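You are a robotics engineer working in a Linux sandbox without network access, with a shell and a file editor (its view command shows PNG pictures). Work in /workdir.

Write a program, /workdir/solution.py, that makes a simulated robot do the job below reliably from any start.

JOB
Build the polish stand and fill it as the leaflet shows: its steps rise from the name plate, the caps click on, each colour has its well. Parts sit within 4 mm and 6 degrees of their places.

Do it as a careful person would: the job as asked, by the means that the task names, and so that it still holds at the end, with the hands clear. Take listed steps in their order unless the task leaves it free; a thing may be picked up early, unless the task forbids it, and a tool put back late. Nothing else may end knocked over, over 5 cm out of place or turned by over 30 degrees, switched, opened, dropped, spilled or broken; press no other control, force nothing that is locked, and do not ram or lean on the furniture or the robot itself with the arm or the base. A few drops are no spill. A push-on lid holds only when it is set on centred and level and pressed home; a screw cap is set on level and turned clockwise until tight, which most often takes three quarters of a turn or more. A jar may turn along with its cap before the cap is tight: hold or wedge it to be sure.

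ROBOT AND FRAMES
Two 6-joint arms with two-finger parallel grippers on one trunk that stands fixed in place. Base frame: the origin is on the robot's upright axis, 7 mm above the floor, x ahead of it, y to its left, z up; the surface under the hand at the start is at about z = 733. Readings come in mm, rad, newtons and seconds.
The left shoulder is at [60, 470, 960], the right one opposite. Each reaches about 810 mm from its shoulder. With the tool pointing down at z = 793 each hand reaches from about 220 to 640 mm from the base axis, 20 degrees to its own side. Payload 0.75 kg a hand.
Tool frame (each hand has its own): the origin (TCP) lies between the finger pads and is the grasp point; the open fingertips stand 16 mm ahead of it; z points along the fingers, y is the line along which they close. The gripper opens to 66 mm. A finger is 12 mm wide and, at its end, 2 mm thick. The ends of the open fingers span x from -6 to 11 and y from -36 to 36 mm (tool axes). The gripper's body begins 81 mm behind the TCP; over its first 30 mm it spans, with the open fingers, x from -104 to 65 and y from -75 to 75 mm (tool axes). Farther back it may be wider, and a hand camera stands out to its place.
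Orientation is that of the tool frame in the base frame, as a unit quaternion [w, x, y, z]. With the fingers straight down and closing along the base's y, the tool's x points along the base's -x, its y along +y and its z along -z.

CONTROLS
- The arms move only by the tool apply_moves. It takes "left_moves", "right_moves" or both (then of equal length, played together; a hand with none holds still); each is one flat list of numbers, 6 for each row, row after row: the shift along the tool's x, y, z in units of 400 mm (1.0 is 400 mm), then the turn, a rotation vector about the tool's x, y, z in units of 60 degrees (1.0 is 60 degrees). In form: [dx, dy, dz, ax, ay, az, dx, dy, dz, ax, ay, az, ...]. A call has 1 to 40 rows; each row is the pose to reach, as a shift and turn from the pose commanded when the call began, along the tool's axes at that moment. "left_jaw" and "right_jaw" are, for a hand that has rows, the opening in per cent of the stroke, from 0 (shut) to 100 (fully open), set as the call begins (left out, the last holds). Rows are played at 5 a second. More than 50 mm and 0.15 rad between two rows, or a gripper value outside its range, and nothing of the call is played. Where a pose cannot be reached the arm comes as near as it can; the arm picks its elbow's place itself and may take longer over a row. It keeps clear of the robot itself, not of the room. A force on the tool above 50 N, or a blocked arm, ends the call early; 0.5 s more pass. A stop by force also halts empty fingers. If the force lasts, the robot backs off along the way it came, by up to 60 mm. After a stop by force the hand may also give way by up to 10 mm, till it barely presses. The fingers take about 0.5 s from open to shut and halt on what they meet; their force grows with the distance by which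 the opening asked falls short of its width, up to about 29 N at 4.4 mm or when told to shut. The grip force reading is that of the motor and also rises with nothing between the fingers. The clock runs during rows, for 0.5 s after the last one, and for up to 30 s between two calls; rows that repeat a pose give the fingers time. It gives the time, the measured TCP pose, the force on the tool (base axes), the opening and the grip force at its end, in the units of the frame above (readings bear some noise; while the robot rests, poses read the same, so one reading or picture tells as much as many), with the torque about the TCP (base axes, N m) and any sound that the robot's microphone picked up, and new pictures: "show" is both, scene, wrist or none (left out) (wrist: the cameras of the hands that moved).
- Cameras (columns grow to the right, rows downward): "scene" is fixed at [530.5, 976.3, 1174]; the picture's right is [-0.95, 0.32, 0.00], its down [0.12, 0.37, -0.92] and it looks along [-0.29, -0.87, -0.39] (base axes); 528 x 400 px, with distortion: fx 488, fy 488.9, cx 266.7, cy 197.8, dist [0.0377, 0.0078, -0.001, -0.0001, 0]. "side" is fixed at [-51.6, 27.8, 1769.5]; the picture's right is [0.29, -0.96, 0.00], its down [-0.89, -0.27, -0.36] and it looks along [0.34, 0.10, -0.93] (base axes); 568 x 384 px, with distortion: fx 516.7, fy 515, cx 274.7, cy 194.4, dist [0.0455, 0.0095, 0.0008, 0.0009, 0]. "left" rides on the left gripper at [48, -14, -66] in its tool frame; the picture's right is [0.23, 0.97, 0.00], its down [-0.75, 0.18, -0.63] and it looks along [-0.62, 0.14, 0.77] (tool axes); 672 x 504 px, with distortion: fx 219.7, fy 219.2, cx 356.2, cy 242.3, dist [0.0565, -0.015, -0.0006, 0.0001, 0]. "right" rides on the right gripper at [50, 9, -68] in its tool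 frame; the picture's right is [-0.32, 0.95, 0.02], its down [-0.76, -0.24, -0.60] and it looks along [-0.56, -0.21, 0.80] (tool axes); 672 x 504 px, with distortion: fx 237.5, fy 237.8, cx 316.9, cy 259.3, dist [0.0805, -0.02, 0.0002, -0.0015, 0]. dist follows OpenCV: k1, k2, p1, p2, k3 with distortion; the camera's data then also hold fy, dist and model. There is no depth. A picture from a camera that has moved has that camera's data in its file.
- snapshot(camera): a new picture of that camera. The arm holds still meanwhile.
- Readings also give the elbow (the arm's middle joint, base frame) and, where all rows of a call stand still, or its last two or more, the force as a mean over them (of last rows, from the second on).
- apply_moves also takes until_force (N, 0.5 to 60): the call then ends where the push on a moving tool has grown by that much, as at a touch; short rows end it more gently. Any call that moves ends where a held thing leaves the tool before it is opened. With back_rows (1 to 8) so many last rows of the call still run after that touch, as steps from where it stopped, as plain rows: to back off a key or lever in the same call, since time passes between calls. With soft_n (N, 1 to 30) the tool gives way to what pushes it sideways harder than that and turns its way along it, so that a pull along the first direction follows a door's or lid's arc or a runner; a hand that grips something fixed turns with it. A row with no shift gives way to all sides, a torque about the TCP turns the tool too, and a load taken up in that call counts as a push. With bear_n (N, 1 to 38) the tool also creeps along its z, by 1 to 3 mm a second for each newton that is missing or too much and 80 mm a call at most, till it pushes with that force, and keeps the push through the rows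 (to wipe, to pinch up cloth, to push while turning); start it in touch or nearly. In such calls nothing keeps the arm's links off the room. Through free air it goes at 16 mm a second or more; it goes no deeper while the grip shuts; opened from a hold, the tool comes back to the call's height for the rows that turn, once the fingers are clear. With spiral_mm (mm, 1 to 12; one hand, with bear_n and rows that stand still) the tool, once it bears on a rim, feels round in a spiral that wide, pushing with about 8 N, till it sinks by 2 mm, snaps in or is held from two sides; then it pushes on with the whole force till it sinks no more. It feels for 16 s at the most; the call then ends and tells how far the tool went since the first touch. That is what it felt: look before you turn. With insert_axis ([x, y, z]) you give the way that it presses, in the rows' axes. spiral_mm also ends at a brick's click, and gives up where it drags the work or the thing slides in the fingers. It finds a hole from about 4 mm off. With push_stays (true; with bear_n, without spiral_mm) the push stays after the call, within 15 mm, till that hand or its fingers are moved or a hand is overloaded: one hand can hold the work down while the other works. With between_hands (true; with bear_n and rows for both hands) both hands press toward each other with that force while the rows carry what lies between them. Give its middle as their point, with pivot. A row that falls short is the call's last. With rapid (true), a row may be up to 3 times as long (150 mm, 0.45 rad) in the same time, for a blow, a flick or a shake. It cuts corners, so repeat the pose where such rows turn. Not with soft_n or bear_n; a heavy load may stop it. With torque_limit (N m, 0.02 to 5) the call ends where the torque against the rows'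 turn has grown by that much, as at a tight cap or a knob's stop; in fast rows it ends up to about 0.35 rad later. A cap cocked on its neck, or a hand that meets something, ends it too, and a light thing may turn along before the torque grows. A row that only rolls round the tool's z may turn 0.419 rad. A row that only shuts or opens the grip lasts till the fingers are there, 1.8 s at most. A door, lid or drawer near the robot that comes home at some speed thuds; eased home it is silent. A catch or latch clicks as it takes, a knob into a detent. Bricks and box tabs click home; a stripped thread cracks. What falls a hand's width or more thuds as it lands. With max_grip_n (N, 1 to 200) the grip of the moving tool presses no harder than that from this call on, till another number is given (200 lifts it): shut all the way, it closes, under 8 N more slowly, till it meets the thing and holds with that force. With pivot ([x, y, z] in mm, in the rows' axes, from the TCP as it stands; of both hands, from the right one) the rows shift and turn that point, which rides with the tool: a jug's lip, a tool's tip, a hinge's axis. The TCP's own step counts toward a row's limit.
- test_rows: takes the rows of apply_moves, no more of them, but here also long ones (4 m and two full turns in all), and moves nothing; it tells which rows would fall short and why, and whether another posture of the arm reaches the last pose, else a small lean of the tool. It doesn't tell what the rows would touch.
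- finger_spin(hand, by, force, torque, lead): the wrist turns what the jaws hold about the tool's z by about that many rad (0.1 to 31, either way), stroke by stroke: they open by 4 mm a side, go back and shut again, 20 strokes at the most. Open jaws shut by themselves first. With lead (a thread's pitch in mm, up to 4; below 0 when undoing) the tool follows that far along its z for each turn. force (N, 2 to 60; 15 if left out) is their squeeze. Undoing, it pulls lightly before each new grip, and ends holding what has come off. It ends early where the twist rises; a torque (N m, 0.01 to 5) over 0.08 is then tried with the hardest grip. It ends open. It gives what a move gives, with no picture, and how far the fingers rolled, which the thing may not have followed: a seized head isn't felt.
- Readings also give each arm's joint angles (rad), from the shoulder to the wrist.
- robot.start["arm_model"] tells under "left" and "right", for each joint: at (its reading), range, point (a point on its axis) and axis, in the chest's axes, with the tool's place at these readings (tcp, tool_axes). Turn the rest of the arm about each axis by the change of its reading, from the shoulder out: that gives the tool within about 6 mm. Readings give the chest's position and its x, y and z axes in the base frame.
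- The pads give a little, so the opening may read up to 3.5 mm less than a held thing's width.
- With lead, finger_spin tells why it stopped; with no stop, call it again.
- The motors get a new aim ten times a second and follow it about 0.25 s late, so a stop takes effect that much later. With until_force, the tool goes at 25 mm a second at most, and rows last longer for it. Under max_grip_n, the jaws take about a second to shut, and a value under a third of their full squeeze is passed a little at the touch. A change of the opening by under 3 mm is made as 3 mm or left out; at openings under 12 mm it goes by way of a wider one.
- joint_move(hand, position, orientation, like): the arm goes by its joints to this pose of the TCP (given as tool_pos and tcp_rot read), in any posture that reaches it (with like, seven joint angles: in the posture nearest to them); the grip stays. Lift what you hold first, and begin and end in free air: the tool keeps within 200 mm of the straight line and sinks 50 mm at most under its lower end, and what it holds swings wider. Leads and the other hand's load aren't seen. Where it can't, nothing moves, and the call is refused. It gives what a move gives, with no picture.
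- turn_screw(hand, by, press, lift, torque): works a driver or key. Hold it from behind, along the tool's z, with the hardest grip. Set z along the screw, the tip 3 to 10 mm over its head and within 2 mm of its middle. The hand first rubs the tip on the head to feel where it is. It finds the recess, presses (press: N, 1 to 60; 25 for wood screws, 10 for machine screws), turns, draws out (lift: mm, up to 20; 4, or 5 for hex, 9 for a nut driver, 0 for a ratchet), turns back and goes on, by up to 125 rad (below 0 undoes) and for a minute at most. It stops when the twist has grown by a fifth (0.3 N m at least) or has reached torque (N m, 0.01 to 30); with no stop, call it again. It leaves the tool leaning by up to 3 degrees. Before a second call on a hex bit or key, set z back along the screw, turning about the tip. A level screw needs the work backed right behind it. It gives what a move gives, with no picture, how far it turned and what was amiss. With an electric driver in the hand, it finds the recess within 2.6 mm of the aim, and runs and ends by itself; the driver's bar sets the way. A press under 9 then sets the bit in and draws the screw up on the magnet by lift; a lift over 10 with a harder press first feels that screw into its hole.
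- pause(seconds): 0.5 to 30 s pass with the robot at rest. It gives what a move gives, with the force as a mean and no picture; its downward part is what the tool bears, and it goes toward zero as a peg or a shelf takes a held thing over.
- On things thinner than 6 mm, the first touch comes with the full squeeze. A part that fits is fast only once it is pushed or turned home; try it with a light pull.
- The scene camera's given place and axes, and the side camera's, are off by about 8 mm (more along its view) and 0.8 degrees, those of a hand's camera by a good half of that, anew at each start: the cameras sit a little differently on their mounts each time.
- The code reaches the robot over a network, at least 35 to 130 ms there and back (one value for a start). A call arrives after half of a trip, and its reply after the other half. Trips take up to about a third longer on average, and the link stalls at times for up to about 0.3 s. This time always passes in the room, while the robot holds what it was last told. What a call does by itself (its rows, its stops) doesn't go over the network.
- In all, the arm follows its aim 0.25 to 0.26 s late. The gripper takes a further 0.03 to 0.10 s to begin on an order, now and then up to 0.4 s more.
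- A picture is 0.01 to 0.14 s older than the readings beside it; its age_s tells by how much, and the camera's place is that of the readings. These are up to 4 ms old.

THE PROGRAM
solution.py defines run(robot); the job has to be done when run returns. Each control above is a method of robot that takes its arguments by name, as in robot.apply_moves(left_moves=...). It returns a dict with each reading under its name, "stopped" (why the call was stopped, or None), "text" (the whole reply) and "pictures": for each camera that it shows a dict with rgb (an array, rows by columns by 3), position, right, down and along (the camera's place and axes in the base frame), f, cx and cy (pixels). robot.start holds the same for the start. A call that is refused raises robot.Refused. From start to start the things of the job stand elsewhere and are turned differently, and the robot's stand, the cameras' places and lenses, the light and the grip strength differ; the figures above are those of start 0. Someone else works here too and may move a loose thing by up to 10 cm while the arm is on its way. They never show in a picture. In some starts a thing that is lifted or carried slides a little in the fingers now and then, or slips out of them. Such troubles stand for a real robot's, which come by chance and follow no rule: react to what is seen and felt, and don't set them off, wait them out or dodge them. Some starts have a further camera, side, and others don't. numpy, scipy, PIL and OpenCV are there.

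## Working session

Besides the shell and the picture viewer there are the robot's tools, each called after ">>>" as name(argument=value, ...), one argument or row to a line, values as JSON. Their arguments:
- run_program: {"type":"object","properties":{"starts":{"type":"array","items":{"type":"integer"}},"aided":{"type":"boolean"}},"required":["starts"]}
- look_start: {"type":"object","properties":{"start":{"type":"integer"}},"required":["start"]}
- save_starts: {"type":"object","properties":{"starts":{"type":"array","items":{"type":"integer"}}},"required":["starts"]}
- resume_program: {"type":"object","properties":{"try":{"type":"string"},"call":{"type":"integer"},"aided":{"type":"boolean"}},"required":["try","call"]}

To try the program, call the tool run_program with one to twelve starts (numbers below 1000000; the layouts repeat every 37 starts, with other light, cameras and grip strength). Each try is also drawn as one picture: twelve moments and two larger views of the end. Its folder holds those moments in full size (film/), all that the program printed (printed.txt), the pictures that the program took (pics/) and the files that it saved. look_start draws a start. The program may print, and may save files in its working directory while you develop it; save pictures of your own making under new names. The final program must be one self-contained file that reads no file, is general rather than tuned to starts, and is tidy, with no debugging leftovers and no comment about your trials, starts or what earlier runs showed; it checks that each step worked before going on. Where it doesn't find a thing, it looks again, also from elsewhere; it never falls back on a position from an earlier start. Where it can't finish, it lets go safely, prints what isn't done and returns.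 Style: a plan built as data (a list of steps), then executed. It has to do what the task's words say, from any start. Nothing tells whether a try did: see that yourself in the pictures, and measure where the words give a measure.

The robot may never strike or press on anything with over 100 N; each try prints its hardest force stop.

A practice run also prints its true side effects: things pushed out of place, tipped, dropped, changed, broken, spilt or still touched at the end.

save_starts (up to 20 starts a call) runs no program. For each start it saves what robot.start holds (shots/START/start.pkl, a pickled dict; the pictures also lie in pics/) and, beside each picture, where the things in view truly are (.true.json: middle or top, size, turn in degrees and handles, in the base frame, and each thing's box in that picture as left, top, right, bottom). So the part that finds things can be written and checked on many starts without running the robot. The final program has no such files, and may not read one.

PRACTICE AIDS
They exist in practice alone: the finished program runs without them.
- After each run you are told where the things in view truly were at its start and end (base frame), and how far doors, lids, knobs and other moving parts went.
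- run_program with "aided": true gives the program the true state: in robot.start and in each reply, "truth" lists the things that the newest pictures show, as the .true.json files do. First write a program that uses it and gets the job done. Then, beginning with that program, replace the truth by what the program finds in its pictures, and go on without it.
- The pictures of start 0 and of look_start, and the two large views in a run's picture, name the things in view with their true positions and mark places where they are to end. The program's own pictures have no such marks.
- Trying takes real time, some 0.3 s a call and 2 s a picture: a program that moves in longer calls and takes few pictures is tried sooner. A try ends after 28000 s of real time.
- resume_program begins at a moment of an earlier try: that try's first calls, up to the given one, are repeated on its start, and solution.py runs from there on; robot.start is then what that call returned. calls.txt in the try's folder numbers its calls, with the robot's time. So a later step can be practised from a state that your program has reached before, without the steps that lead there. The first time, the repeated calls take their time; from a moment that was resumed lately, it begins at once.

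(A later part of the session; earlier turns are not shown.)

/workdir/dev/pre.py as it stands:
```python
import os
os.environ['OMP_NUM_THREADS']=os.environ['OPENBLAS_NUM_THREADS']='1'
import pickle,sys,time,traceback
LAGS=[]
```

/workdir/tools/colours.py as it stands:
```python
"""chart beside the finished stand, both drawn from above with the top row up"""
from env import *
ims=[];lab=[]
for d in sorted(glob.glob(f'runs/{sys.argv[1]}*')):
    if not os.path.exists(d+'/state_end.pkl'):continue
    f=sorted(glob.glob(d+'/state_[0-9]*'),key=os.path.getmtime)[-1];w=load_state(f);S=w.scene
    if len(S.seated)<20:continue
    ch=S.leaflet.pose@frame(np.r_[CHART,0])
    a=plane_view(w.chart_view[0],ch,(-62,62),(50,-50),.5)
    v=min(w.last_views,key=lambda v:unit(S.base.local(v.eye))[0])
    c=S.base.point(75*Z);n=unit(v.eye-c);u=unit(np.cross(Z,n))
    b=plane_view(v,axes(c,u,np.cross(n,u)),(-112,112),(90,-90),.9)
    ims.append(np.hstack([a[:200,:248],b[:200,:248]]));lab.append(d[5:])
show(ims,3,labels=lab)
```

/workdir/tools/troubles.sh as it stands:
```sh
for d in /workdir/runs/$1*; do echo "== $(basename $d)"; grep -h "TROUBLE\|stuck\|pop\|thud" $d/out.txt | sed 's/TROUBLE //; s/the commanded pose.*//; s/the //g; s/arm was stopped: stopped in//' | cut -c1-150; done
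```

```bash
cd /workdir && sh tools/troubles.sh 035 2>&1 | cut -c1-200 | head -70
```

```text
== 035_start557
183  fit top shelf: shelf is not where it was
== 035_start561
== 035_start562
133  fit right side: side does not go in
197  fit left side: side does not go in
== 035_start563
== 035_start564
== 035_start565
== 035_start566
== 035_start567
210  fit top shelf: left arm stopped in row 4 (left hand): held thing left tool; 
== 035_start568
== 035_start569
375  put on left cap of top shelf: cap is not where it was
== 035_start570
== 035_start571
331  click on left cap of top shelf: left arm stopped in row 4 (left hand): force on tool passed its limit at 50 N (readings are from after stop); 
```

```bash
cd /workdir && diff -rq src /tmp/src_035; wc -l src/*; ./py tools/colours.py 035 2>&1 | tail -15
```

```text
    21 src/00_header.py
   111 src/10_geometry.py
    58 src/20_linkage.py
    46 src/25_shapes.py
   139 src/27_parts.py
   207 src/30_views.py
   121 src/32_fit.py
   308 src/34_find.py
    48 src/36_chart.py
   166 src/40_arm.py
   217 src/50_plan.py
   182 src/55_scene.py
   339 src/60_worker.py
   260 src/70_job.py
  2223 total
```

View /workdir/view/a.png

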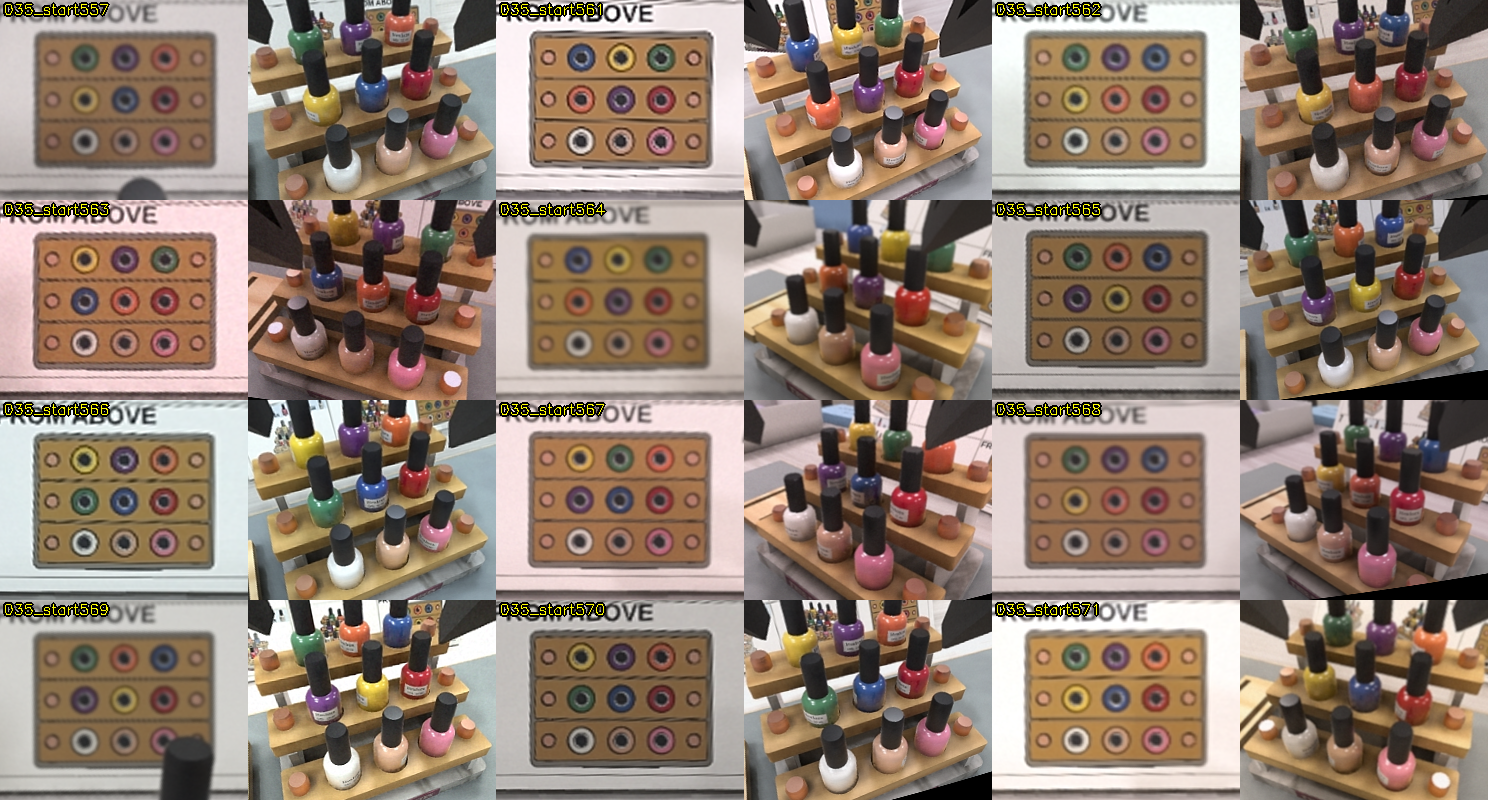

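```bash
cd /workdir && cat tools/colours.py; cat tools/build.py; python tools/build.py final; wc solution.py; sed -n 1,420p solution.py
```

```text
"""chart beside the finished stand, both drawn from above with the top row up"""
from env import *
ims=[];lab=[]
for d in sorted(glob.glob(f'runs/{sys.argv[1]}*')):
    if not os.path.exists(d+'/state_end.pkl'):continue
    f=sorted(glob.glob(d+'/state_[0-9]*'),key=os.path.getmtime)[-1];w=load_state(f);S=w.scene
    if len(S.seated)<20:continue
    ch=S.leaflet.pose@frame(np.r_[CHART,0])
    a=plane_view(w.chart_view[0],ch,(-62,62),(50,-50),.5)
    v=min(w.last_views,key=lambda v:unit(S.base.local(v.eye))[0])
    c=S.base.point(75*Z);n=unit(v.eye-c);u=unit(np.cross(Z,n))
    b=plane_view(v,axes(c,u,np.cross(n,u)),(-112,112),(90,-90),.9)
    ims.append(np.hstack([a[:200,:248],b[:200,:248]]));lab.append(d[5:])
show(ims,3,labels=lab)
import sys,glob,re,os
os.chdir('/workdir')
def source(final=False):
    parts=[open(f).read().strip('\n') for f in sorted(glob.glob('src/*.py'))]
    text='\n\n\n'.join(parts)+'\n'
    if final:text=''.join(l for l in text.splitlines(True) if not l.rstrip().endswith('#dev'))
    return text
if __name__=='__main__':
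    if sys.argv[1:]==['final']:text=source(True)
    else:text=open('dev/pre.py').read()+source()+''.join('\n\n'+open(f).read() for f in sys.argv[1:])+'\n\n'+open('dev/common.py').read()+open('dev/post.py').read()
    compile(text,'solution.py','exec');open('solution.py','w').write(text);print(len(text.splitlines()),'lines')
2220 lines
  2220  13267 111453 solution.py
"""Builds the polish stand and fills it as the leaflet shows."""

from collections import Counter, namedtuple
from contextlib import suppress
from copy import copy
from functools import cached_property
from itertools import chain, islice

import cv2
import numpy as np
from numpy.linalg import norm
from scipy.ndimage import maximum_filter
from scipy.optimize import linear_sum_assignment
from scipy.sparse import csr_matrix
from scipy.sparse.csgraph import connected_components
from scipy.spatial import cKDTree
from scipy.spatial.transform import Rotation


class Trouble(Exception):
    """A step did not work out; the text says why."""


# ---------------------------------------------------------------- poses (4 x 4, mm)

X, Y, Z = np.eye(3)


def unit(v):
    return v / np.maximum(norm(v, axis=-1, keepdims=True), 1e-9)


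def dot(a, b):
    return np.einsum("...i,...i->...", a, b)


def frame(position=(0, 0, 0), rotation=np.eye(3)):
    position, rotation = np.asarray(position, float), np.asarray(rotation, float)
    pose = np.zeros(np.broadcast_shapes(position.shape[:-1], rotation.shape[:-2]) + (4, 4))
    pose[..., :3, :3], pose[..., :3, 3], pose[..., 3, 3] = rotation, position, 1
    return pose


def turn(axis, angle):
    """Turn about the axis named "x", "y" or "z"; the angle may be an array."""
    i, j = {"x": (1, 2), "y": (2, 0), "z": (0, 1)}[axis]
    pose = np.zeros(np.shape(angle) + (4, 4)) + np.eye(4)
    pose[..., i, i] = pose[..., j, j] = np.cos(angle)
    pose[..., j, i], pose[..., i, j] = np.sin(angle), -np.sin(angle)
    return pose


def origin(pose):
    return pose[..., :3, 3]


def inverse(pose):
    back = np.swapaxes(pose[..., :3, :3], -1, -2)
    return frame(-dot(back, origin(pose)[..., None, :]), back)


def carry(pose, points):
    """Points (n, 3) given in a pose's own axes, in the axes that the pose is given in."""
    points = np.asarray(points, float)
    if points.ndim == 1:
        return pose[..., :3, :3] @ points + origin(pose)
    return points @ np.swapaxes(pose[..., :3, :3], -1, -2) + origin(pose)[..., None, :]


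def nudge(pose, step):
    """Shift by step[:3] and turn about the pose's own origin by the rotation vector step[3:]."""
    step = np.asarray(step, float)
    spin = Rotation.from_rotvec(step[..., 3:]).as_matrix()
    return frame(origin(pose) + step[..., :3], spin @ pose[..., :3, :3])


def between(first, second):
    """The step that nudges the first pose into the second."""
    spin = second[..., :3, :3] @ np.swapaxes(first[..., :3, :3], -1, -2)
    return np.concatenate([origin(second) - origin(first), Rotation.from_matrix(spin).as_rotvec()], -1)


def raised(pose, height):
    return frame(np.multiply.outer(height, Z)) @ pose


def backed(tool, distance):
    """A tool pose drawn back as steeply as the plane of its pads allows."""
    way = unit(Z - tool[..., :3, 1] * tool[..., 2, 1, None])
    return frame(np.multiply.outer(distance, way)) @ tool


def heading(vector):
    return np.arctan2(vector[..., 1], vector[..., 0])


def angle_between(a, b):
    return np.arctan2(norm(np.cross(a, b), axis=-1), dot(a, b))


def swing(pose, source, target):
    """The pose after the least turn about its origin that takes one direction into another."""
    axis = np.cross(source, target)
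    if norm(axis) < 1e-6:
        axis = np.cross(source, [0.6, 0.64, 0.48])
    return nudge(pose, np.r_[0, 0, 0, unit(axis) * angle_between(source, target)])


def grid(*axes):
    return np.stack(np.meshgrid(*axes, indexing="ij"), -1).astype(float)


def combinations(*axes):
    return grid(*axes).reshape(-1, len(axes))


def circle(radius, count=16):
    return radius * turn("z", np.arange(count) * 2 * np.pi / count)[:, :3, 0]


def straight(first, second, count=12):
    return nudge(first, np.outer(np.linspace(0, 1, count), between(first, second)))


def pointing(position, yaw=0, tilt=0, spin=0):
    """A tool pose: fingers down, then tipped toward the yaw and spun about themselves (degrees)."""
    return (frame(position) @ turn("z", np.radians(yaw)) @ turn("y", np.pi - np.radians(tilt))
            @ turn("z", np.radians(spin)))


def upright_axes(x):
    """Axes with this x, a level y and a z that points upward."""
    x, y = unit(x), unit(np.cross(Z, x))
    return np.array([x, y, np.cross(x, y)]).T


# ---------------------------------------------------------------- arm kinematics

MOVING = [0, 1, 3, 4, 5, 6]
LIMIT_MARGIN, LEAST_BEND = 0.04, 0.2
SPARE_TRAVEL = np.array([0.03, 0, 0.03, 0.03, 0.03, 0.03])


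class Linkage:
    """One arm's links. Angles: waist, shoulder, elbow, forearm roll, wrist pitch, tool roll."""

    def __init__(self, model, chest):
        points, axes = np.array(model["point"]), np.array(model["axis"])
        mirror = np.sign(axes[0, 2])
        self.signs = np.array([mirror, 1, 1, mirror, 1, mirror])
        self.shoulder = points[1] + chest
        upper = points[3] - points[1]
        self.upper, self.fore = norm(upper), norm(points[5] - points[3])
        self.hand = norm(model["tcp"] - points[5])
        self.crook = np.arctan2(np.cross(Z, upper) @ axes[1], upper[2]) - model["at"][1]
        self.low, self.high = (np.array(model["range"])[MOVING] + (LIMIT_MARGIN, -LIMIT_MARGIN)).T
        self.low[2:5], self.high[3:5] = (self.crook + LEAST_BEND, -2.3, 0.15), (2.3, self.high[4] - 0.05)

    def links(self, angles):
        """The pose of the link behind each joint."""
        a = np.moveaxis(angles, -1, 0)
        waist = frame(self.shoulder) @ turn("z", a[0])
        upper = waist @ turn("y", a[1] + self.crook)
        fore = upper @ frame(self.upper * Z) @ turn("y", a[2] - self.crook)
        rolled = fore @ frame(self.fore * Z) @ turn("z", a[3])
        wrist = rolled @ turn("y", a[4])
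        return waist, upper, fore, rolled, wrist, wrist @ frame(self.hand * Z) @ turn("z", a[5])

    def tool(self, angles):
        return self.links(angles)[-1]

    def rates(self, angles, point):
        """Shift of a point on the hand and turn of the hand for each joint's radian (6 x 6)."""
        links = self.links(angles)
        axes = np.array([link[:3, k] for link, k in zip(links, (2, 1, 1, 2, 1, 2))])
        return np.c_[np.cross(axes, point - origin(np.array(links))), axes].T

    def angles(self, pose, least_bend=0):
        """Joint angles for tool poses; out of reach they are those of the outstretched arm."""
        wrist = origin(pose) - self.hand * pose[..., :3, 2] - self.shoulder
        cosine = (dot(wrist, wrist) - self.upper ** 2 - self.fore ** 2) / (2 * self.upper * self.fore)
        bend = np.arccos(np.clip(cosine, -1, np.cos(least_bend)))
        waist = heading(wrist)
        lean = (np.arctan2(norm(wrist[..., :2], axis=-1), wrist[..., 2])
                - np.arctan2(self.fore * np.sin(bend), self.upper + self.fore * np.cos(bend)))
        m = turn("y", -lean - bend) @ turn("z", -waist) @ pose
        return np.stack([waist, lean - self.crook, bend + self.crook,
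                         np.arctan2(m[..., 1, 2], m[..., 0, 2]),
                         np.arccos(np.clip(m[..., 2, 2], -1, 1)),
                         np.arctan2(m[..., 2, 1], -m[..., 2, 0])], -1)

    def slack(self, angles):
        """How far the tightest joint is from its limit (rad); below zero it is past it."""
        return (np.minimum(angles - self.low, self.high - angles) - SPARE_TRAVEL).min(-1)


# ---------------------------------------------------------------- shapes

def prism_distance(points, half, radius):
    """Signed distance from an upright box with rounded corners, or from a cylinder."""
    x, y = abs(points[..., 0]) - (half[0] - radius), abs(points[..., 1]) - (half[1] - radius)
    flat = np.hypot(np.maximum(x, 0), np.maximum(y, 0)) + np.minimum(np.maximum(x, y), 0) - radius
    tall = abs(points[..., 2]) - half[2]
    return np.hypot(np.maximum(flat, 0), np.maximum(tall, 0)) + np.minimum(np.maximum(flat, tall), 0)


def box_points(xs, ys, zs, spacing):
    """Points on the faces of a box."""
    ticks = [np.linspace(a, b, int(np.ceil(abs(b - a) / spacing)) + 1) for a, b in (xs, ys, zs)]
    points = combinations(*ticks)
    return points[((points == points[0]) | (points == points[-1])).any(1)]


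def finger_points():
    """A finger's surface; y counts outward from its pad."""
    #         z, pad from and to x, back from and to x, thickness
    cuts = np.array([(-72, -19, 19, -19, 19, 27), (-45, -19, 19, -28, 28, 27),
                     (-28, -15, 17, -21, 22, 21), (16, -2, 10, -2, 10, 2)], float)
    points = []
    for z in (16, 12, 8, 3, -2, -8, -14, -21, -28, -36, -45, -54, -63, -72):
        a, b, c, d, thick = (np.interp(z, cuts[:, 0], column) for column in cuts.T[1:])
        ring = np.array([(a, 0, z), (b, 0, z), (d, thick, z), (c, thick, z), (a, 0, z)])
        for start, end in zip(ring, ring[1:]):
            points.extend(np.linspace(start, end, int(norm(end - start) / (7 - z / 9)) + 2)[:-1])
    return np.array(points)


FINGER = finger_points()
PALM = np.r_[box_points((-25, 25), (-75, 75), (-98, -72), 14),
             box_points((-104, -55), (-22, 22), (-135, -96), 17),
             box_points((-35, 35), (-35, 35), (-230, -130), 35)]
FOREARM = box_points((-30, 30), (-30, 30), (110, 270), 40)
FINGERTIPS = np.array([4.0, 0, 16])


def fingers(opening):
    return [(FINGER + Y * opening / 2) * [1, side, 1] for side in (1, -1)]


def hand_points(opening, mount):
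    camera = carry(mount, box_points((-9, 9), (-9, 9), (-22, -2), 10))
    return np.concatenate(fingers(opening) + [PALM, camera])


# ---------------------------------------------------------------- the parts, at their nominal size

class Piece:
    """A convex prism with rounded corners; its profile lists (height, inset) from the bottom up.

    With one level only it is a mark on another piece. `look` tells how it stands out in a picture.
    """

    def __init__(self, look, place, half, radius, profile):
        self.look, self.radius, self.solid = look, radius, len(profile) > 1
        bottom, top = profile[0][0], profile[-1][0]
        self.middle, self.half = np.r_[place, (bottom + top) / 2], np.r_[half, (top - bottom) / 2]
        count = 32 if radius else 4
        way = turn("z", (np.arange(count) + 0.5) * 2 * np.pi / count)[:, :2, 0]
        core = place + np.sign(way) * (self.half[:2] - radius)
        self.corners = np.concatenate([np.c_[core + way * (radius - inset), np.full(count, z)]
                                       for z, inset in profile])

    def distance(self, points):
        return prism_distance(points - self.middle, self.half, self.radius)

    def shifted(self, step):
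        piece = copy(self)
        piece.middle, piece.corners = self.middle + step, self.corners + step
        return piece


def slab(look, place, half, *heights, radius=0):
    return Piece(look, place, half, radius, [(z, 0) for z in heights])


def turned(look, place, radius, *profile):
    return Piece(look, place, (radius, radius), radius, profile)


class Kind:
    """A rigid shape. Its origin is the middle of its underside."""

    def __init__(self, name, pieces, ways_round=1, hollows=()):
        self.name, self.pieces, self.hollows, self.round = name, pieces, hollows, ways_round > 2
        self.spins = turn("z", np.arange(ways_round) * 2 * np.pi / ways_round)
        self.solids = [piece for piece in pieces if piece.solid]
        self.corners = np.concatenate([piece.corners for piece in pieces])
        self.height = self.corners[:, 2].max()
        self.extent = norm(self.corners - Z * self.height / 2, axis=1).max()

    @cached_property
    def box(self):
        return box_points(*zip(self.corners.min(0), self.corners.max(0)), 15)


def basin_kind(place, half):
    return Kind("basin", [slab(None, place, half + 4, -20, 86, radius=30), slab("plain", place, half, 86, radius=30)])


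STEP, TREADS, TAB, PEG = 44.0, (30.0, 58.5, 87.0), 12.0, 21.0
SPAN, WELL_PITCH, WELL_FLOOR = 76.5, 42.0, 4.0

BASE = Kind("base", [slab(None, (0, 0), (71.8, 94.4), 0, 15, radius=8),
                     slab("light", (0, 0), (71.8, 94.4), 15, radius=8)]
            + [slab("dark", (0, y), (43.5, 4.3), 15) for y in (-SPAN, SPAN)])
MAT = Kind("mat", [slab(None, (-28.5, 0), (131.5, 325), -10, 0)])
TABLE = Kind("table", [slab(None, (0, 0), (900, 1200), -300, -10)])
OFF_TABLE = Kind("room past the table's end, where furniture stands", [slab(None, (200, -900), (230, 352), 60, 150)])
TRUNK = Kind("trunk", [slab(None, (0, 0), (180, 590), 775, 837), slab(None, (-60, 0), (100, 590), 837, 1500)]
             + [turned(None, (60, y), 120, (837, 0), (1100, 0)) for y in (-470, 470)])
HAND = Kind("hand", [slab(None, (4, 0), (10, 30), -6, 16), slab(None, (2, 0), (20, 42), -30, -6),
                     slab(None, (0, 0), (28, 48), -72, -30), slab(None, (0, 0), (25, 75), -98, -72),
                     slab(None, (-16, 0), (88, 26), -135, -60), slab(None, (0, 0), (35, 35), -230, -98)])
ZONE = Kind("room for the hand", [turned(None, (0, 0), 130, (0, 0), (2, 0))])
RACK = Kind("rack", [slab(None, (0, 160), (52, 35), 0, 12)])
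BASIN = basin_kind(np.zeros(2), np.array([167.0, 130.0]))
SIDE = Kind("side", [slab(None, (0, 0), (44, 4), 0, TAB)]
            + [slab("plain", ((k - 1) * STEP, 0), (STEP / 2, 4), TAB, z) for k, z in enumerate(TREADS)]
            + [turned("copper", ((k - 1) * STEP, 0), 3.1, (z, 0), (z + PEG - 3, 0), (z + PEG, 1.5))
               for k, z in enumerate(TREADS)])
SHELF = Kind("shelf", [slab("bamboo", (0, 0), (21, 91), 0, 13, radius=3)]
             + [turned("dark", (0, y), 3.8, (13, 0)) for y in (-SPAN, SPAN)]
             + [turned("dark", (0, k * WELL_PITCH), 14.5, (13, 0)) for k in (-1, 0, 1)], 2,
             [turned(None, (0, k * WELL_PITCH), 14.5, (WELL_FLOOR, 0), (50, 0)) for k in (-1, 0, 1)])
CAP = Kind("cap", [turned("plain", (0, 0), 7.6, (0, 0), (9, 0.5), (12.4, 1.6))], 24)
BOTTLE = Kind("bottle", [turned("plain", (0, 0), 13.8, (0, 1.8), (3, 0), (28, 0), (33, 1.8), (36, 5.5)),
                         turned("dark", (0, 0), 8.1, (36, 0), (66, 0.7), (67, 1.5))], 24)

CHART = np.array([135.0, -105.0])
RINGS = [CHART + (20.2 * column, 21.2 * row) for row in (1, 0, -1) for column in (-1, 0, 1)]
LEAFLET = Kind("leaflet", [slab(None, (0, 0), (211, 153), -25, 0), slab("dark", CHART, (45.7, 34.8), 0, radius=4)]
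               + [turned("dark", ring, 3.3, (0, 0)) for ring in RINGS])


class Part:
    """A thing of some kind, at some pose and of some scale."""

    def __init__(self, kind, pose, scale=1.0):
        self.kind, self.pose, self.scale = kind, pose, scale
        self.support, self.seen, self.backing = 0.0, 0, np.zeros(len(kind.pieces))
        self.tint = np.full(3, np.nan)

    def at(self, pose):
        return Part(self.kind, pose, self.scale)

    def point(self, local):
        return carry(self.pose, np.multiply(local, self.scale))

    def local(self, points):
        return (points - origin(self.pose)) @ self.pose[:3, :3] / self.scale

    @property
    def middle(self):
        return self.point(Z * self.kind.height / 2)

    @property
    def up(self):
        return self.pose[:3, 2]

    @property
    def lowest(self):
        return self.point(self.kind.corners)[:, 2].min()

    def overturned(self):
        part = copy(self)
        part.pose = self.pose @ frame(Z * self.kind.height * self.scale) @ turn("x", np.pi)
        return part

    def levelled(self):
        """The pose; a round part that does not stand is taken with its y axis level."""
        if not self.kind.round or abs(self.up[2]) > 0.95:
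            return self.pose
        return self.pose @ turn("z", heading(self.pose[2]))

    def sits_at(self, pose, shift, angle):
        turned_by = (angle_between(self.up, pose[:3, 2]) if self.kind.round else
                     norm(between(pose @ self.kind.spins, self.pose)[:, 3:], axis=1).min())
        return norm(self.middle - self.at(pose).middle) < shift and turned_by < angle

    def distance(self, points, hollows=()):
        local = self.local(points)
        solid = np.min([piece.distance(local) for piece in self.kind.solids], 0)
        return self.scale * np.max([solid] + [-piece.distance(local) for piece in hollows], 0)


# ---------------------------------------------------------------- pictures and self-calibration

# Expected size of an arm's unknown errors: six joint offsets, six joint gains and the shift
# and turn of its camera on the bracket.
ERROR_SIZE = np.r_[np.radians([0.7, 0.7, 0.7, 3, 1.2, 1.5]), [0.003] + [0.006] * 4 + [0.001],
                   [4.0] * 3, [0.007] * 3]
MID_POSTURE = np.array([0, 0.5, 1.2, 0, 1.4, 0])
VIEW_SLACK = np.array([0.35] * 3 + [0.0009] * 3)
LENS_LIMIT = 3.0
SIFT_SHIFT = 0.25
LOOKS = ("anything", "copper", "bamboo", "dark", "edge")


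class View:
    """A hand camera's picture, with the readings that went with it."""

    def __init__(self, arm, picture):
        self.arm, self.angles, self.opening = arm, arm.angles, arm.opening
        self.rgb = np.ascontiguousarray(picture["rgb"], np.uint8)
        axes = np.array([picture["right"], picture["down"], picture["along"]]).T
        self.read = frame(picture["position"], Rotation.from_matrix(axes).as_matrix())
        self.read_tool = arm.read
        self.focal = np.array([picture["f"], picture.get("fy", picture["f"])])
        self.centre = np.array([picture["cx"], picture["cy"]])
        self.lens = np.array(picture.get("dist", np.zeros(5)), float)
        self.extra, self.spots, self.codes = np.zeros(6), None, None
        self.locate()

    def locate(self):
        """Work out the true poses of camera and tool from the arm's present calibration."""
        correction = self.arm.correction(self.angles)
        self.tool = correction @ self.read_tool
        self.mounted = correction @ self.read @ nudge(np.eye(4), self.arm.errors[12:])
        self.pose = nudge(self.mounted, self.extra)
        self.eye = origin(self.pose)
```

```bash
cd /workdir && sed -n 420,900p solution.py
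```

```text
        self.eye = origin(self.pose)

    def project(self, points):
        """Pixels of points; those behind or far beside the camera land outside the picture."""
        local = (points - self.eye) @ self.pose[:3, :3]
        depth = np.maximum(local[..., 2], 1e-3)
        x, y = local[..., 0] / depth, local[..., 1] / depth
        shrink = np.minimum(1, 6 / np.maximum(np.hypot(x, y), 1))
        x, y = x * shrink, y * shrink
        r = np.minimum(x * x + y * y, LENS_LIMIT)
        k1, k2, p1, p2, k3 = self.lens
        radial = 1 + r * (k1 + r * (k2 + r * k3))
        bent = np.stack([x * radial + 2 * p1 * x * y + p2 * (r + 2 * x * x),
                         y * radial + p1 * (r + 2 * y * y) + 2 * p2 * x * y], -1)
        return bent * self.focal + self.centre

    def bearings(self, pixels):
        """Unit directions of pixels in the camera's axes."""
        flat = ((np.asarray(pixels, float) - self.centre) / self.focal).reshape(-1, 1, 2)
        flat = cv2.undistortPointsIter(flat, np.eye(3), self.lens, None, None, (3, 20, 1e-6))[:, 0]
        return unit(np.c_[flat, np.ones(len(flat))])

    def rays(self, pixels):
        return self.bearings(pixels) @ self.pose[:3, :3].T

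    def clear(self, margin):
        """A mask of the pixels that lie so far from the fingers and from the picture's rim."""
        mask = np.ones(self.rgb.shape[:2], np.uint8)
        for finger in fingers(self.opening):
            corners = self.project(carry(self.tool, finger)).astype(np.int32)
            cv2.fillConvexPoly(mask, cv2.convexHull(corners), 0)
        return cv2.erode(mask, np.ones((2 * margin + 1,) * 2), borderValue=0)

    @cached_property
    def classes(self):
        """For each pixel, one bit for each of the LOOKS."""
        colours = cv2.GaussianBlur(self.rgb.astype(np.float32), (0, 0), 0.7) / self.arm.white
        red, yellow = np.moveaxis(-np.diff(np.log(colours + 8)), 2, 0)
        bright = np.maximum(np.maximum(colours[..., 0], colours[..., 1]), colours[..., 2])
        copper = (red > 0.1) & (red < 0.55) & (yellow > -0.03) & (yellow < red + 0.03) & (bright > 70)
        bamboo = (red > 0) & (yellow > 0.15) & (yellow > red - 0.03)
        dark = (bright < 85) & (abs(red) < 0.17) & (abs(yellow) < 0.17)
        edge = cv2.morphologyEx(np.log(bright + 10), cv2.MORPH_GRADIENT, np.ones((5, 5))) > 0.12
        return (self.clear(4) * (1 + 2 * copper + 4 * bamboo + 8 * dark + 16 * edge)).astype(np.uint8)

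    def without(self, parts):
        """The view with nothing to be seen where some parts are."""
        view = copy(self)
        view.classes = self.classes.copy()
        for part in parts:
            hull = cv2.convexHull(self.project(part.point(part.kind.box)).astype(np.int32))
            cv2.polylines(cv2.fillConvexPoly(view.classes, hull, 0), [hull], True, 0, 5)
        return view

    def mask(self, look):
        return self.classes >> LOOKS.index(look) & 1

    def shows(self, look, pixels):
        """1 where pixels have the look, -1 where they have not and 0 where nothing is to be seen."""
        pixels = np.clip(pixels + 0.5, 0, np.array(self.classes.shape[::-1]) - 1).astype(int)
        bits = self.classes[pixels[..., 1], pixels[..., 0]].astype(np.int8)
        return 2 * (bits >> LOOKS.index(look) & 1) - (bits & 1)

    def colours(self, points):
        """White-balanced colours at points (rows, columns, 3); NaN where they are out of sight."""
        pixels = self.project(points).astype(np.float32)
        colours = cv2.remap(self.rgb, pixels, None, cv2.INTER_LINEAR) / self.arm.white
        colours[self.shows("anything", pixels) == 0] = np.nan
        return colours

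    def find_features(self):
        sift = cv2.SIFT_create(contrastThreshold=0.015)
        keys, codes = sift.detectAndCompute(cv2.cvtColor(self.rgb, cv2.COLOR_RGB2GRAY), self.clear(12))
        if len(keys) < 10:
            return False
        best = np.argsort([-key.response for key in keys])[:900]
        self.spots = self.bearings([np.subtract(keys[k].pt, SIFT_SHIFT) for k in best])
        self.codes = codes[best].astype(np.uint8)
        return True


def white_of(views):
    """A camera's colour cast; most of what it sees is white or grey."""
    pixels = np.concatenate([view.rgb[::6, ::6].reshape(-1, 3) for view in views])
    logs = np.log(pixels[(pixels.max(1) < 225) & (pixels.min(1) > 30)] + 1.0)
    return np.exp(np.median(logs - logs.mean(1, keepdims=True), 0)).astype(np.float32)


def nearest_views(views, point, count=8, within=np.inf):
    """The views that show a point largest."""
    showing = [view for view in views
               if norm(view.eye - point) < within and view.shows("anything", view.project(point)) > 0]
    return sorted(showing, key=lambda view: norm(view.eye - point) / view.focal[0])[:count]


def root_codes(view):
    codes = view.codes.astype(np.float32)
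    return np.sqrt(codes / np.maximum(codes.sum(1, keepdims=True), 1))


class Calibration:
    """Finds the arms' errors from features that several of their pictures share."""

    def __init__(self, arms):
        self.arms, self.views = arms, []
        self.pairs, self.spots = np.zeros((0, 2), int), np.zeros((0, 2, 3))

    def add(self, view):
        """Match a view's features with those of the earlier views."""
        if not view.find_features():
            return
        codes, rows = root_codes(view), np.arange(len(view.spots))
        for index, other in enumerate(self.views):
            likeness = codes @ root_codes(other).T
            mate = likeness.argmax(1)
            best = likeness[rows, mate]
            mutual = likeness.max(0)[mate] == best
            likeness[rows, mate] = 0
            doubt = (1 - best) / np.maximum(1 - likeness.max(1), 1e-6)
            good = np.flatnonzero(mutual & (doubt < 0.55))
            if len(good) >= 8:
                good = good[np.linspace(0, len(good) - 1, min(len(good), 50)).astype(int)]
                self.pairs = np.r_[self.pairs, [[len(self.views), index]] * len(good)]
                self.spots = np.r_[self.spots, np.stack([view.spots[good], other.spots[mate[good]]], 1)]
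        self.views.append(view)

    def rays(self):
        """Start and direction of the first and of the second ray of each match."""
        poses = np.array([view.pose for view in self.views])[self.pairs]
        ways = dot(poses[..., :3, :3], self.spots[..., None, :])
        return origin(poses[:, 0]), ways[:, 0], origin(poses[:, 1]), ways[:, 1]

    def misses(self):
        """By what angle the two rays of each match miss, and how that changes with both poses."""
        first, a, second, b = self.rays()
        span = second - first
        turn_a, turn_b = np.cross(a, np.cross(b, span)), np.cross(b, np.cross(span, a))
        size = np.sqrt(dot(turn_a, turn_a) + dot(turn_b, turn_b)) + 5
        normal = np.cross(a, b)
        shift = normal - unit(span) * dot(normal, unit(span))[:, None]
        return dot(span, normal) / size, np.c_[-shift, turn_a, shift, turn_b] / size[:, None]

    def sensitivity(self):
        """How every view's pose changes with the arms' errors."""
        table = np.zeros((len(self.views), 6, len(self.arms), len(ERROR_SIZE)))
        for block, view in zip(table, self.views):
            joints = view.arm.linkage.rates(view.arm.true_angles(view.angles), view.eye)
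            block[:, self.arms.index(view.arm)] = np.c_[
                joints, joints * (view.angles - MID_POSTURE), np.kron(np.eye(2), view.pose[:3, :3])]
        return table.reshape(6 * len(self.views), -1)

    def solve(self, gates):
        """Robust Gauss-Newton steps, one for each gate; gives the number of matches that agree."""
        count = len(self.views)
        columns = (self.pairs[:, :, None] * 6 + np.arange(6)).ravel()
        prior = np.r_[np.tile(ERROR_SIZE, len(self.arms)), np.tile(VIEW_SLACK, count)] ** -2
        for gate in gates:
            miss, slope = self.misses()
            weight = 1 / (1 + (miss / gate) ** 2) / max(gate, 0.002)
            rows = csr_matrix(((slope * weight[:, None]).ravel(), columns, np.arange(len(miss) + 1) * 12),
                              (len(miss), 6 * count))
            curve, pull = (rows.T @ rows).toarray(), rows.T @ (miss * weight)
            link = self.sensitivity()
            mixed = link.T @ curve
            now = np.concatenate([arm.errors for arm in self.arms] + [view.extra for view in self.views])
            now = now - np.linalg.solve(np.block([[mixed @ link, mixed], [mixed.T, curve]]) + np.diag(prior),
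                                        np.r_[link.T @ pull, pull] + prior * now)
            for arm, errors in zip(self.arms, now[:-6 * count].reshape(len(self.arms), -1)):
                arm.errors = errors
            for view, extra in zip(self.views, now[-6 * count:].reshape(-1, 6)):
                view.extra = extra
                view.locate()
        return int(np.sum(abs(self.misses()[0]) < 0.002))


# ---------------------------------------------------------------- fitting a part to pictures

SIGHT = np.r_[1.5, 3.5, np.arange(7, 170, 6)]
ACROSS = np.arange(-15, 16)


def hidden(points, eye, others, margin=-0.3):
    """Which points other parts hide from the eye."""
    rays = points[:, None] + unit(eye - points)[:, None] * SIGHT[:, None]
    covered = np.zeros(len(points), bool)
    for other in others:
        near = np.flatnonzero(norm(rays[:, ::3] - other.middle, axis=2).min(1) < other.kind.extent + 12)
        if len(near):
            covered[near] |= other.distance(rays[near]).min(1) < margin
    return covered


def outline(part, view, others=()):
    """Visible points of a part's outline (in its own axes), their outward way in the picture
    and the piece that each belongs to."""
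    points, tangents, owners = [], [], []
    for number, piece in enumerate(part.kind.pieces):
        if piece.look is None:
            continue
        pixels = view.project(part.point(piece.corners)).astype(np.float32)
        order = cv2.convexHull(pixels, returnPoints=False)[:, 0]
        order = np.r_[order, order[0]]
        length = np.r_[0, np.cumsum(norm(np.diff(pixels[order], axis=0), axis=1))]
        if cv2.contourArea(pixels[order]) <= 0.9 * length[-1]:
            continue
        count = int(np.clip(length[-1] / 4, 10, 70))
        marks = np.interp((np.arange(count) + 0.5) / count * length[-1], length, np.arange(len(order)))
        start, end = piece.corners[order[marks.astype(int)]], piece.corners[order[marks.astype(int) + 1]]
        points.extend(start + (end - start) * (marks % 1)[:, None])
        tangents.extend(unit(end - start))
        owners.extend([number] * count)
    points, tangents, owners = np.reshape(points, (-1, 3)), np.reshape(tangents, (-1, 3)), np.array(owners, int)
    pixels = view.project(part.point(points))
    keep = np.flatnonzero(view.shows("anything", pixels) > 0)
    rays = points[keep, None] + unit(part.local(view.eye) - points[keep])[:, None] * SIGHT[:, None]
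    looks = np.array([piece.look for piece in part.kind.pieces])[owners[keep]]
    covered = hidden(part.point(points[keep]), view.eye, others)
    for number, piece in enumerate(part.kind.pieces):
        if piece.solid:
            seam = (looks == piece.look) & (piece.distance(points[keep]) < 0.5)
            covered |= (owners[keep] != number) & (seam | (piece.distance(rays).min(1) < -0.1))
    keep = keep[~covered]
    along = unit(view.project(part.point(points[keep] + 0.2 * tangents[keep])) - pixels[keep])
    return points[keep], along[:, ::-1] * [1, -1], owners[keep]


def edges_across(view, pixels, outward, stride, looks):
    """Places (pixels outward) and strengths (0 to 1) of the edges that cross short lines."""
    line = pixels[:, None] + (outward * stride[:, None])[:, None] * ACROSS[:, None]
    aside = (outward[:, ::-1] * [1, -1])[:, None]
    colours = sum(cv2.remap(view.rgb, (line + k * aside).astype(np.float32), None, cv2.INTER_LINEAR)
                  .astype(np.float32) for k in (-0.8, 0, 0.8)) / 3
    change = (2 * (colours[:, 1:-3] - colours[:, 3:-1]) + colours[:, :-4] - colours[:, 4:]) / 3
    size = norm(change, axis=2)
    before, peak, after = size[:, :-2], size[:, 1:-1], size[:, 2:]
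    lighter = change[:, 1:-1].sum(2) > 0
    warmth = np.log((colours[..., 0] + 8) / (colours[..., 2] + 8))
    warmer = warmth[:, :-6] - warmth[:, 6:] > 0.015
    looks = looks[:, None]
    fitting = np.select([looks == "dark", looks == "light", looks == "plain"], [~lighter, lighter, True], warmer)
    fitting &= (peak >= before) & (peak > after) & (view.shows("anything", line[:, 3:-3]) > 0)
    fine = np.clip((after - before) / np.maximum(2 * (2 * peak - before - after), 1e-6), -0.5, 0.5)
    return (ACROSS[3:-3] + fine) * stride[:, None], fitting * peak ** 2 / (peak ** 2 + 20 ** 2), 1 - 2.0 * lighter


def gather_edges(part, views, axes, reach, others):
    """For each outline point: the edges near it, the pixels to a mm there, its piece, and how
    it moves when the part shifts, turns (both in the given axes) and grows."""
    found = []
    looks = np.array([piece.look for piece in part.kind.pieces])
    for view in views:
        local, outward, owners = outline(part, view, others)
        if len(local):
            points = part.point(local)
            pixels = view.project(points)
            slope = np.stack([dot(view.project(points + 0.1 * axis) - pixels, outward) / 0.1
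                              for axis in axes[:3, :3].T], 1)
            grow = dot(slope, (points - origin(part.pose)) @ axes[:3, :3])
            zoom = norm(slope, axis=1)
            found.append(edges_across(view, pixels, outward, np.maximum(0.55, reach * zoom / 12), looks[owners])
                         + (zoom, owners, np.c_[slope, np.cross(carry(inverse(axes), points), slope), grow]))
    return [np.concatenate(column) for column in zip(*found)]


def fit(part, views, play, reaches=(6, 2), axes=None, growth=0.0, others=()):
    """The part, moved so that its outline lies on the pictures' edges.

    `play` is how far it is likely to be off along and about the axes. The result's `support`
    is the share of its visible outline that has an edge, and `seen` is how much was visible.
    """
    axes = frame(part.middle) if axes is None else axes
    spread = np.r_[play, growth, 0.3]
    result, total = part.at(part.pose), np.zeros(8)
    for reach in reaches:
        found = gather_edges(result, views, axes, reach, others)
        if not found:
            return part.at(part.pose)
        place, strength, glare, zoom, owners, moves = found
        start = total[:7].copy()
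        for blur in np.geomspace(reach / 2, max(reach / 10, 0.3), 8):
            miss = place - (moves @ ((total[:7] - start) * spread[:7]))[:, None] - glare * total[7] * spread[7]
            width = np.maximum(blur * zoom, 0.6)
            belief = strength * np.exp(-0.5 * (miss / width[:, None]) ** 2)
            belief *= strength / (belief.sum(1, keepdims=True) + 0.1)
            weight = belief.sum(1) + 1e-9
            rows = np.c_[moves, dot(belief, glare) / weight] * spread
            weighted = rows.T * weight / (0.6 + width ** 2)
            total += np.linalg.solve(weighted @ rows + np.eye(8), weighted @ (dot(belief, miss) / weight) - total)
        step = (total[:7] - start) * spread[:7]
        result.pose = axes @ nudge(np.eye(4), step[:6]) @ inverse(axes) @ result.pose
        result.scale *= 1 + step[6]
    backing = (strength * (abs(miss) < np.maximum(0.6 * zoom, 0.9)[:, None])).max(1)
    result.support, result.seen = backing.mean(), len(backing)
    result.backing = np.array([backing[owners == k].sum() / max(np.sum(owners == k), 8)
                               for k in range(len(part.kind.pieces))])
    return result


# ---------------------------------------------------------------- finding parts

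FREE = (8, 8, 8, 0.2, 0.2, 0.2)
TUMBLED = (4, 4, 4, 0.02, 0.02, 0.3)
MAP_PITCH = 4
MAP = grid(np.arange(150, 900, MAP_PITCH), np.arange(-640, 900, MAP_PITCH), [0])[:, :, 0]


def vote(views, look, points):
    """From -1 to 1: how well the views agree that points have a look. Near views count more."""
    total, weight = 0, 0.1
    for view in views:
        shown = view.shows(look, view.project(points))
        shown = shown * np.minimum(300 / norm(points - view.eye, axis=-1), 1) ** 2
        total, weight = total + shown, weight + abs(shown)
    return total / weight


def brightness(views, points, normal=Z):
    """Log brightness at a grid of points, each view taken against its own mean."""
    total, weight = 0, 0.1
    for view in views:
        level = np.log(view.colours(points).sum(2) + 30)
        level -= np.log(view.rgb[::8, ::8].sum(2) + 30).mean()
        steep = np.isfinite(level) * (unit(view.eye - points) @ normal) ** 4
        total, weight = total + np.nan_to_num(level) * steep, weight + steep
    return total / weight


def pattern_places(picture, pieces, count, yaws=np.radians(np.arange(-90, 90, 5))):
    """The level poses on the MAP at which pieces stand out best from their surroundings."""
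    cells = int(norm(pieces[0].half[:2]) + 16) // MAP_PITCH
    patch = grid(*[np.arange(-cells, cells + 1) * MAP_PITCH] * 2, [0])[:, :, 0]
    scores = []
    for yaw in yaws:
        kernel = 0
        for piece in pieces:
            gap = piece.distance(patch @ turn("z", yaw)[:3, :3] + Z * piece.middle[2])
            inside, around = gap <= 0, (gap > 0) & (gap < 12)
            kernel += (inside / inside.sum() - around / around.sum()) * (-1 if piece.look == "dark" else 1)
        scores.append(cv2.filter2D(picture.astype(np.float32), -1, kernel, borderType=cv2.BORDER_CONSTANT))
    best, which = np.max(scores, 0), np.argmax(scores, 0)
    peaks = sorted(zip(*np.nonzero(best == maximum_filter(best, 15))), key=lambda cell: -best[cell])
    return [(best[cell], frame(MAP[cell]) @ turn("z", yaws[which[cell]])) for cell in peaks[:count]]


def crossings(starts, ways, other_starts, other_ways):
    """Where pairs of rays come closest, how close, and the sine of the angle between them."""
    normal = np.cross(ways, other_ways)
    square = np.maximum(dot(normal, normal), 1e-9)
    span = other_starts - starts
    first = starts + ways * (dot(np.cross(span, other_ways), normal) / square)[..., None]
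    second = other_starts + other_ways * (dot(np.cross(span, ways), normal) / square)[..., None]
    return (first + second) / 2, norm(first - second, axis=-1), np.sqrt(square)


def blob_rays(view, look):
    depth = cv2.distanceTransform(view.mask(look), cv2.DIST_L2, 3)
    core = (depth > 1.2) & (depth > 0.7 * cv2.dilate(depth, np.ones((13, 13))))
    _, _, sizes, centres = cv2.connectedComponentsWithStats(core.astype(np.uint8))
    rays = view.rays(centres[np.argsort(-sizes[:, cv2.CC_STAT_AREA])])[1:]
    return rays[rays[:, 2] < -0.15][:60]


def spots(views, look, low, high):
    """Middles of small things of a look between two heights, the best attested first."""
    rays = [blob_rays(view, look) for view in views]
    points = [np.zeros((0, 3))]
    for k, view in enumerate(views):
        for other, other_rays in zip(views[:k], rays):
            point, miss, sine = crossings(view.eye, rays[k][:, None], other.eye, other_rays[None])
            inside = ((point > MAP[0, 0] + Z * low) & (point < MAP[-1, -1] + Z * high)).all(-1)
            points.append(point[inside & (miss < 3) & (sine > 0.15)])
    points = np.concatenate(points)
    points = points[vote(views, look, points) > 0]
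    tree = cKDTree(points)
    left, found = np.ones(len(points), bool), []
    for k in np.argsort(-tree.query_ball_point(points, 3, return_length=True)):
        if left[k]:
            found.append(points[tree.query_ball_point(points[k], 4)].mean(0))
            left[tree.query_ball_point(found[-1], 11)] = False
    return found


def well_seen(part):
    return part.seen > min(1.5 * part.kind.extent, 200)


def best_first(parts):
    return sorted(parts, key=lambda part: -part.support * part.seen / (part.seen + part.kind.extent / 2))


def best_fit(guesses, views, others, play=FREE, reach=7):
    """Fit every guess roughly, and then the best of them closely."""
    near = nearest_views(views, guesses[0].middle, 10)
    best = best_first(fit(guess, near[:6], play, (reach,), others=others) for guess in guesses)[0]
    return fit(best, near, play, (reach / 2, 2), others=others)


def apart(point, others, gap=3):
    return all(other.distance(point) > gap for other in others)


def borne(part, mat, known, slack):
    """Whether a part could rest where it is: on the table, the mat or the stand. On the leaflet it is a drawing."""
    if not apart(part.middle, [other for other in known if other.kind is LEAFLET], 14):
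        slack = 6
    corners = part.point(part.kind.corners)
    feet = corners[corners[:, 2] < part.lowest + 4] - 3 * Z
    return -9 < part.lowest - mat.lowest < slack or any(
        other.distance(feet).min() < 3 for other in known if other.kind in (BASE, SHELF))


def find_base(views):
    places = []
    for height in range(740, 790, 10):
        picture = brightness(views, MAP + Z * height)
        places += [(score, raised(pose, height - BASE.height))
                   for score, pose in pattern_places(picture, BASE.pieces[1:], 2)]
    for _, pose in sorted(places, key=lambda place: -place[0]):
        base = fit(Part(BASE, pose), nearest_views(views, origin(pose), 16), FREE, (12, 6, 3, 2), growth=0.03)
        if base.backing[1:].min() > 0.4:
            return base
    return None


def find_leaflet(calibration, floor):
    """The sloping plane that holds most features, slid along itself till the chart is in its place."""
    points, miss, sine = crossings(*calibration.rays())
    points = points[(miss < 1) & (sine > 0.15) & (points[:, 2] > floor + 25) & (abs(points[:, 0] - 700) < 300)]
    trios = np.random.default_rng(0).choice(points, (500, 3))
    normals = unit(np.cross(trios[:, 1] - trios[:, 0], trios[:, 2] - trios[:, 0]))
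    on = abs(normals @ points.T - dot(normals, trios[:, 0])[:, None]) < 2
    points = points[on[np.argmax(on.sum(1) * (abs(abs(normals[:, 2]) - 0.5) < 0.3))]]
    normal = np.linalg.eigh(np.cov(points.T))[1][:, 0]
    normal *= np.sign(normal[2])
    plane = frame(points.mean(0), np.roll(upright_axes(normal), -1, 1))
    plane = plane @ frame(Y * ((floor - plane[2, 3]) / plane[2, 1] + 158))
    strip = grid(np.arange(-300, 500, 2), CHART[1] + np.arange(-30, 31, 5), [0])[:, :, 0]
    level = np.quantile(brightness(nearest_views(calibration.views, origin(plane), 12), carry(plane, strip),
                                   normal), 0.9, axis=1)
    score = np.convolve(level, np.repeat([1 / 12, -1 / 45, 1 / 12], [6, 45, 6]), "valid")
    guess = Part(LEAFLET, plane @ frame(X * (strip[28 + score.argmax(), 0, 0] - CHART[0])))
    chart = guess.pose @ frame(np.r_[CHART, 0])
    leaflet = fit(guess, nearest_views(calibration.views, origin(chart)), (5, 5, 0.5, 0, 0, 0), axes=chart)
    return leaflet if leaflet.backing[1] > 0.4 else None


def with_walls_found(basin, views):
    """Move each wall of a basin to where its rim shows best."""
    for way in np.array([(0, -1), (-1, 0), (1, 0), (0, 1)]):
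        rim = basin.kind.pieces[1]
        kinds = [basin_kind(rim.middle[:2] + way * step, rim.half[:2] + abs(way) * step) for step in range(-24, 25, 6)]
        basin = best_first(fit(Part(kind, basin.pose, basin.scale), views, (4, 4, 2, 0, 0, 0.005), (8, 3), growth=0.01)
                           for kind in kinds)[0]
    return basin


def find_basins(views, mat, known):
    rim = BASIN.pieces[1]
    band = [slab(look, (0, 0), rim.half[:2] + width, 0, radius=rim.radius + width)
            for look, width in (("light", 5), ("dark", -7))]
    picture = vote(views, "edge", MAP + Z * (mat.lowest + rim.middle[2]))
    guesses = [Part(BASIN, raised(pose, mat.lowest)) for way in mat.pose[:3, :2].T
               for _, pose in pattern_places(picture, band, 12, [heading(way)])]
    fits = [fit(guess, views, (8, 8, 3, 0, 0, 0.05), (16, 8, 4, 2), growth=0.01)
            for guess in guesses if apart(guess.middle, known + [mat], 130)]
    fits = [with_walls_found(basin, views) for basin in best_first(fits)[:2]]
    return [basin for basin in best_first(fits) if basin.support > 0.45]


def level_shelf_places(views, mat):
    for height in mat.middle[2] + np.array([10, 25, 40]):
        picture = np.maximum(vote(views, "bamboo", MAP + Z * height), -0.6)
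        for score, pose in pattern_places(picture, SHELF.pieces[:1], 8):
            if score > 0.4:
                yield [raised(pose, height - 12)]


def leaning_shelf_places(views, mat, known):
    """Poses along and all round the long axis of each heap of points in space that look like bamboo."""
    views = [view.without(part for part in known if part.kind is SHELF) for view in views]
    layers = (MAP[::2, ::2] + Z * (mat.lowest + height) for height in range(6, 190, 8))
```

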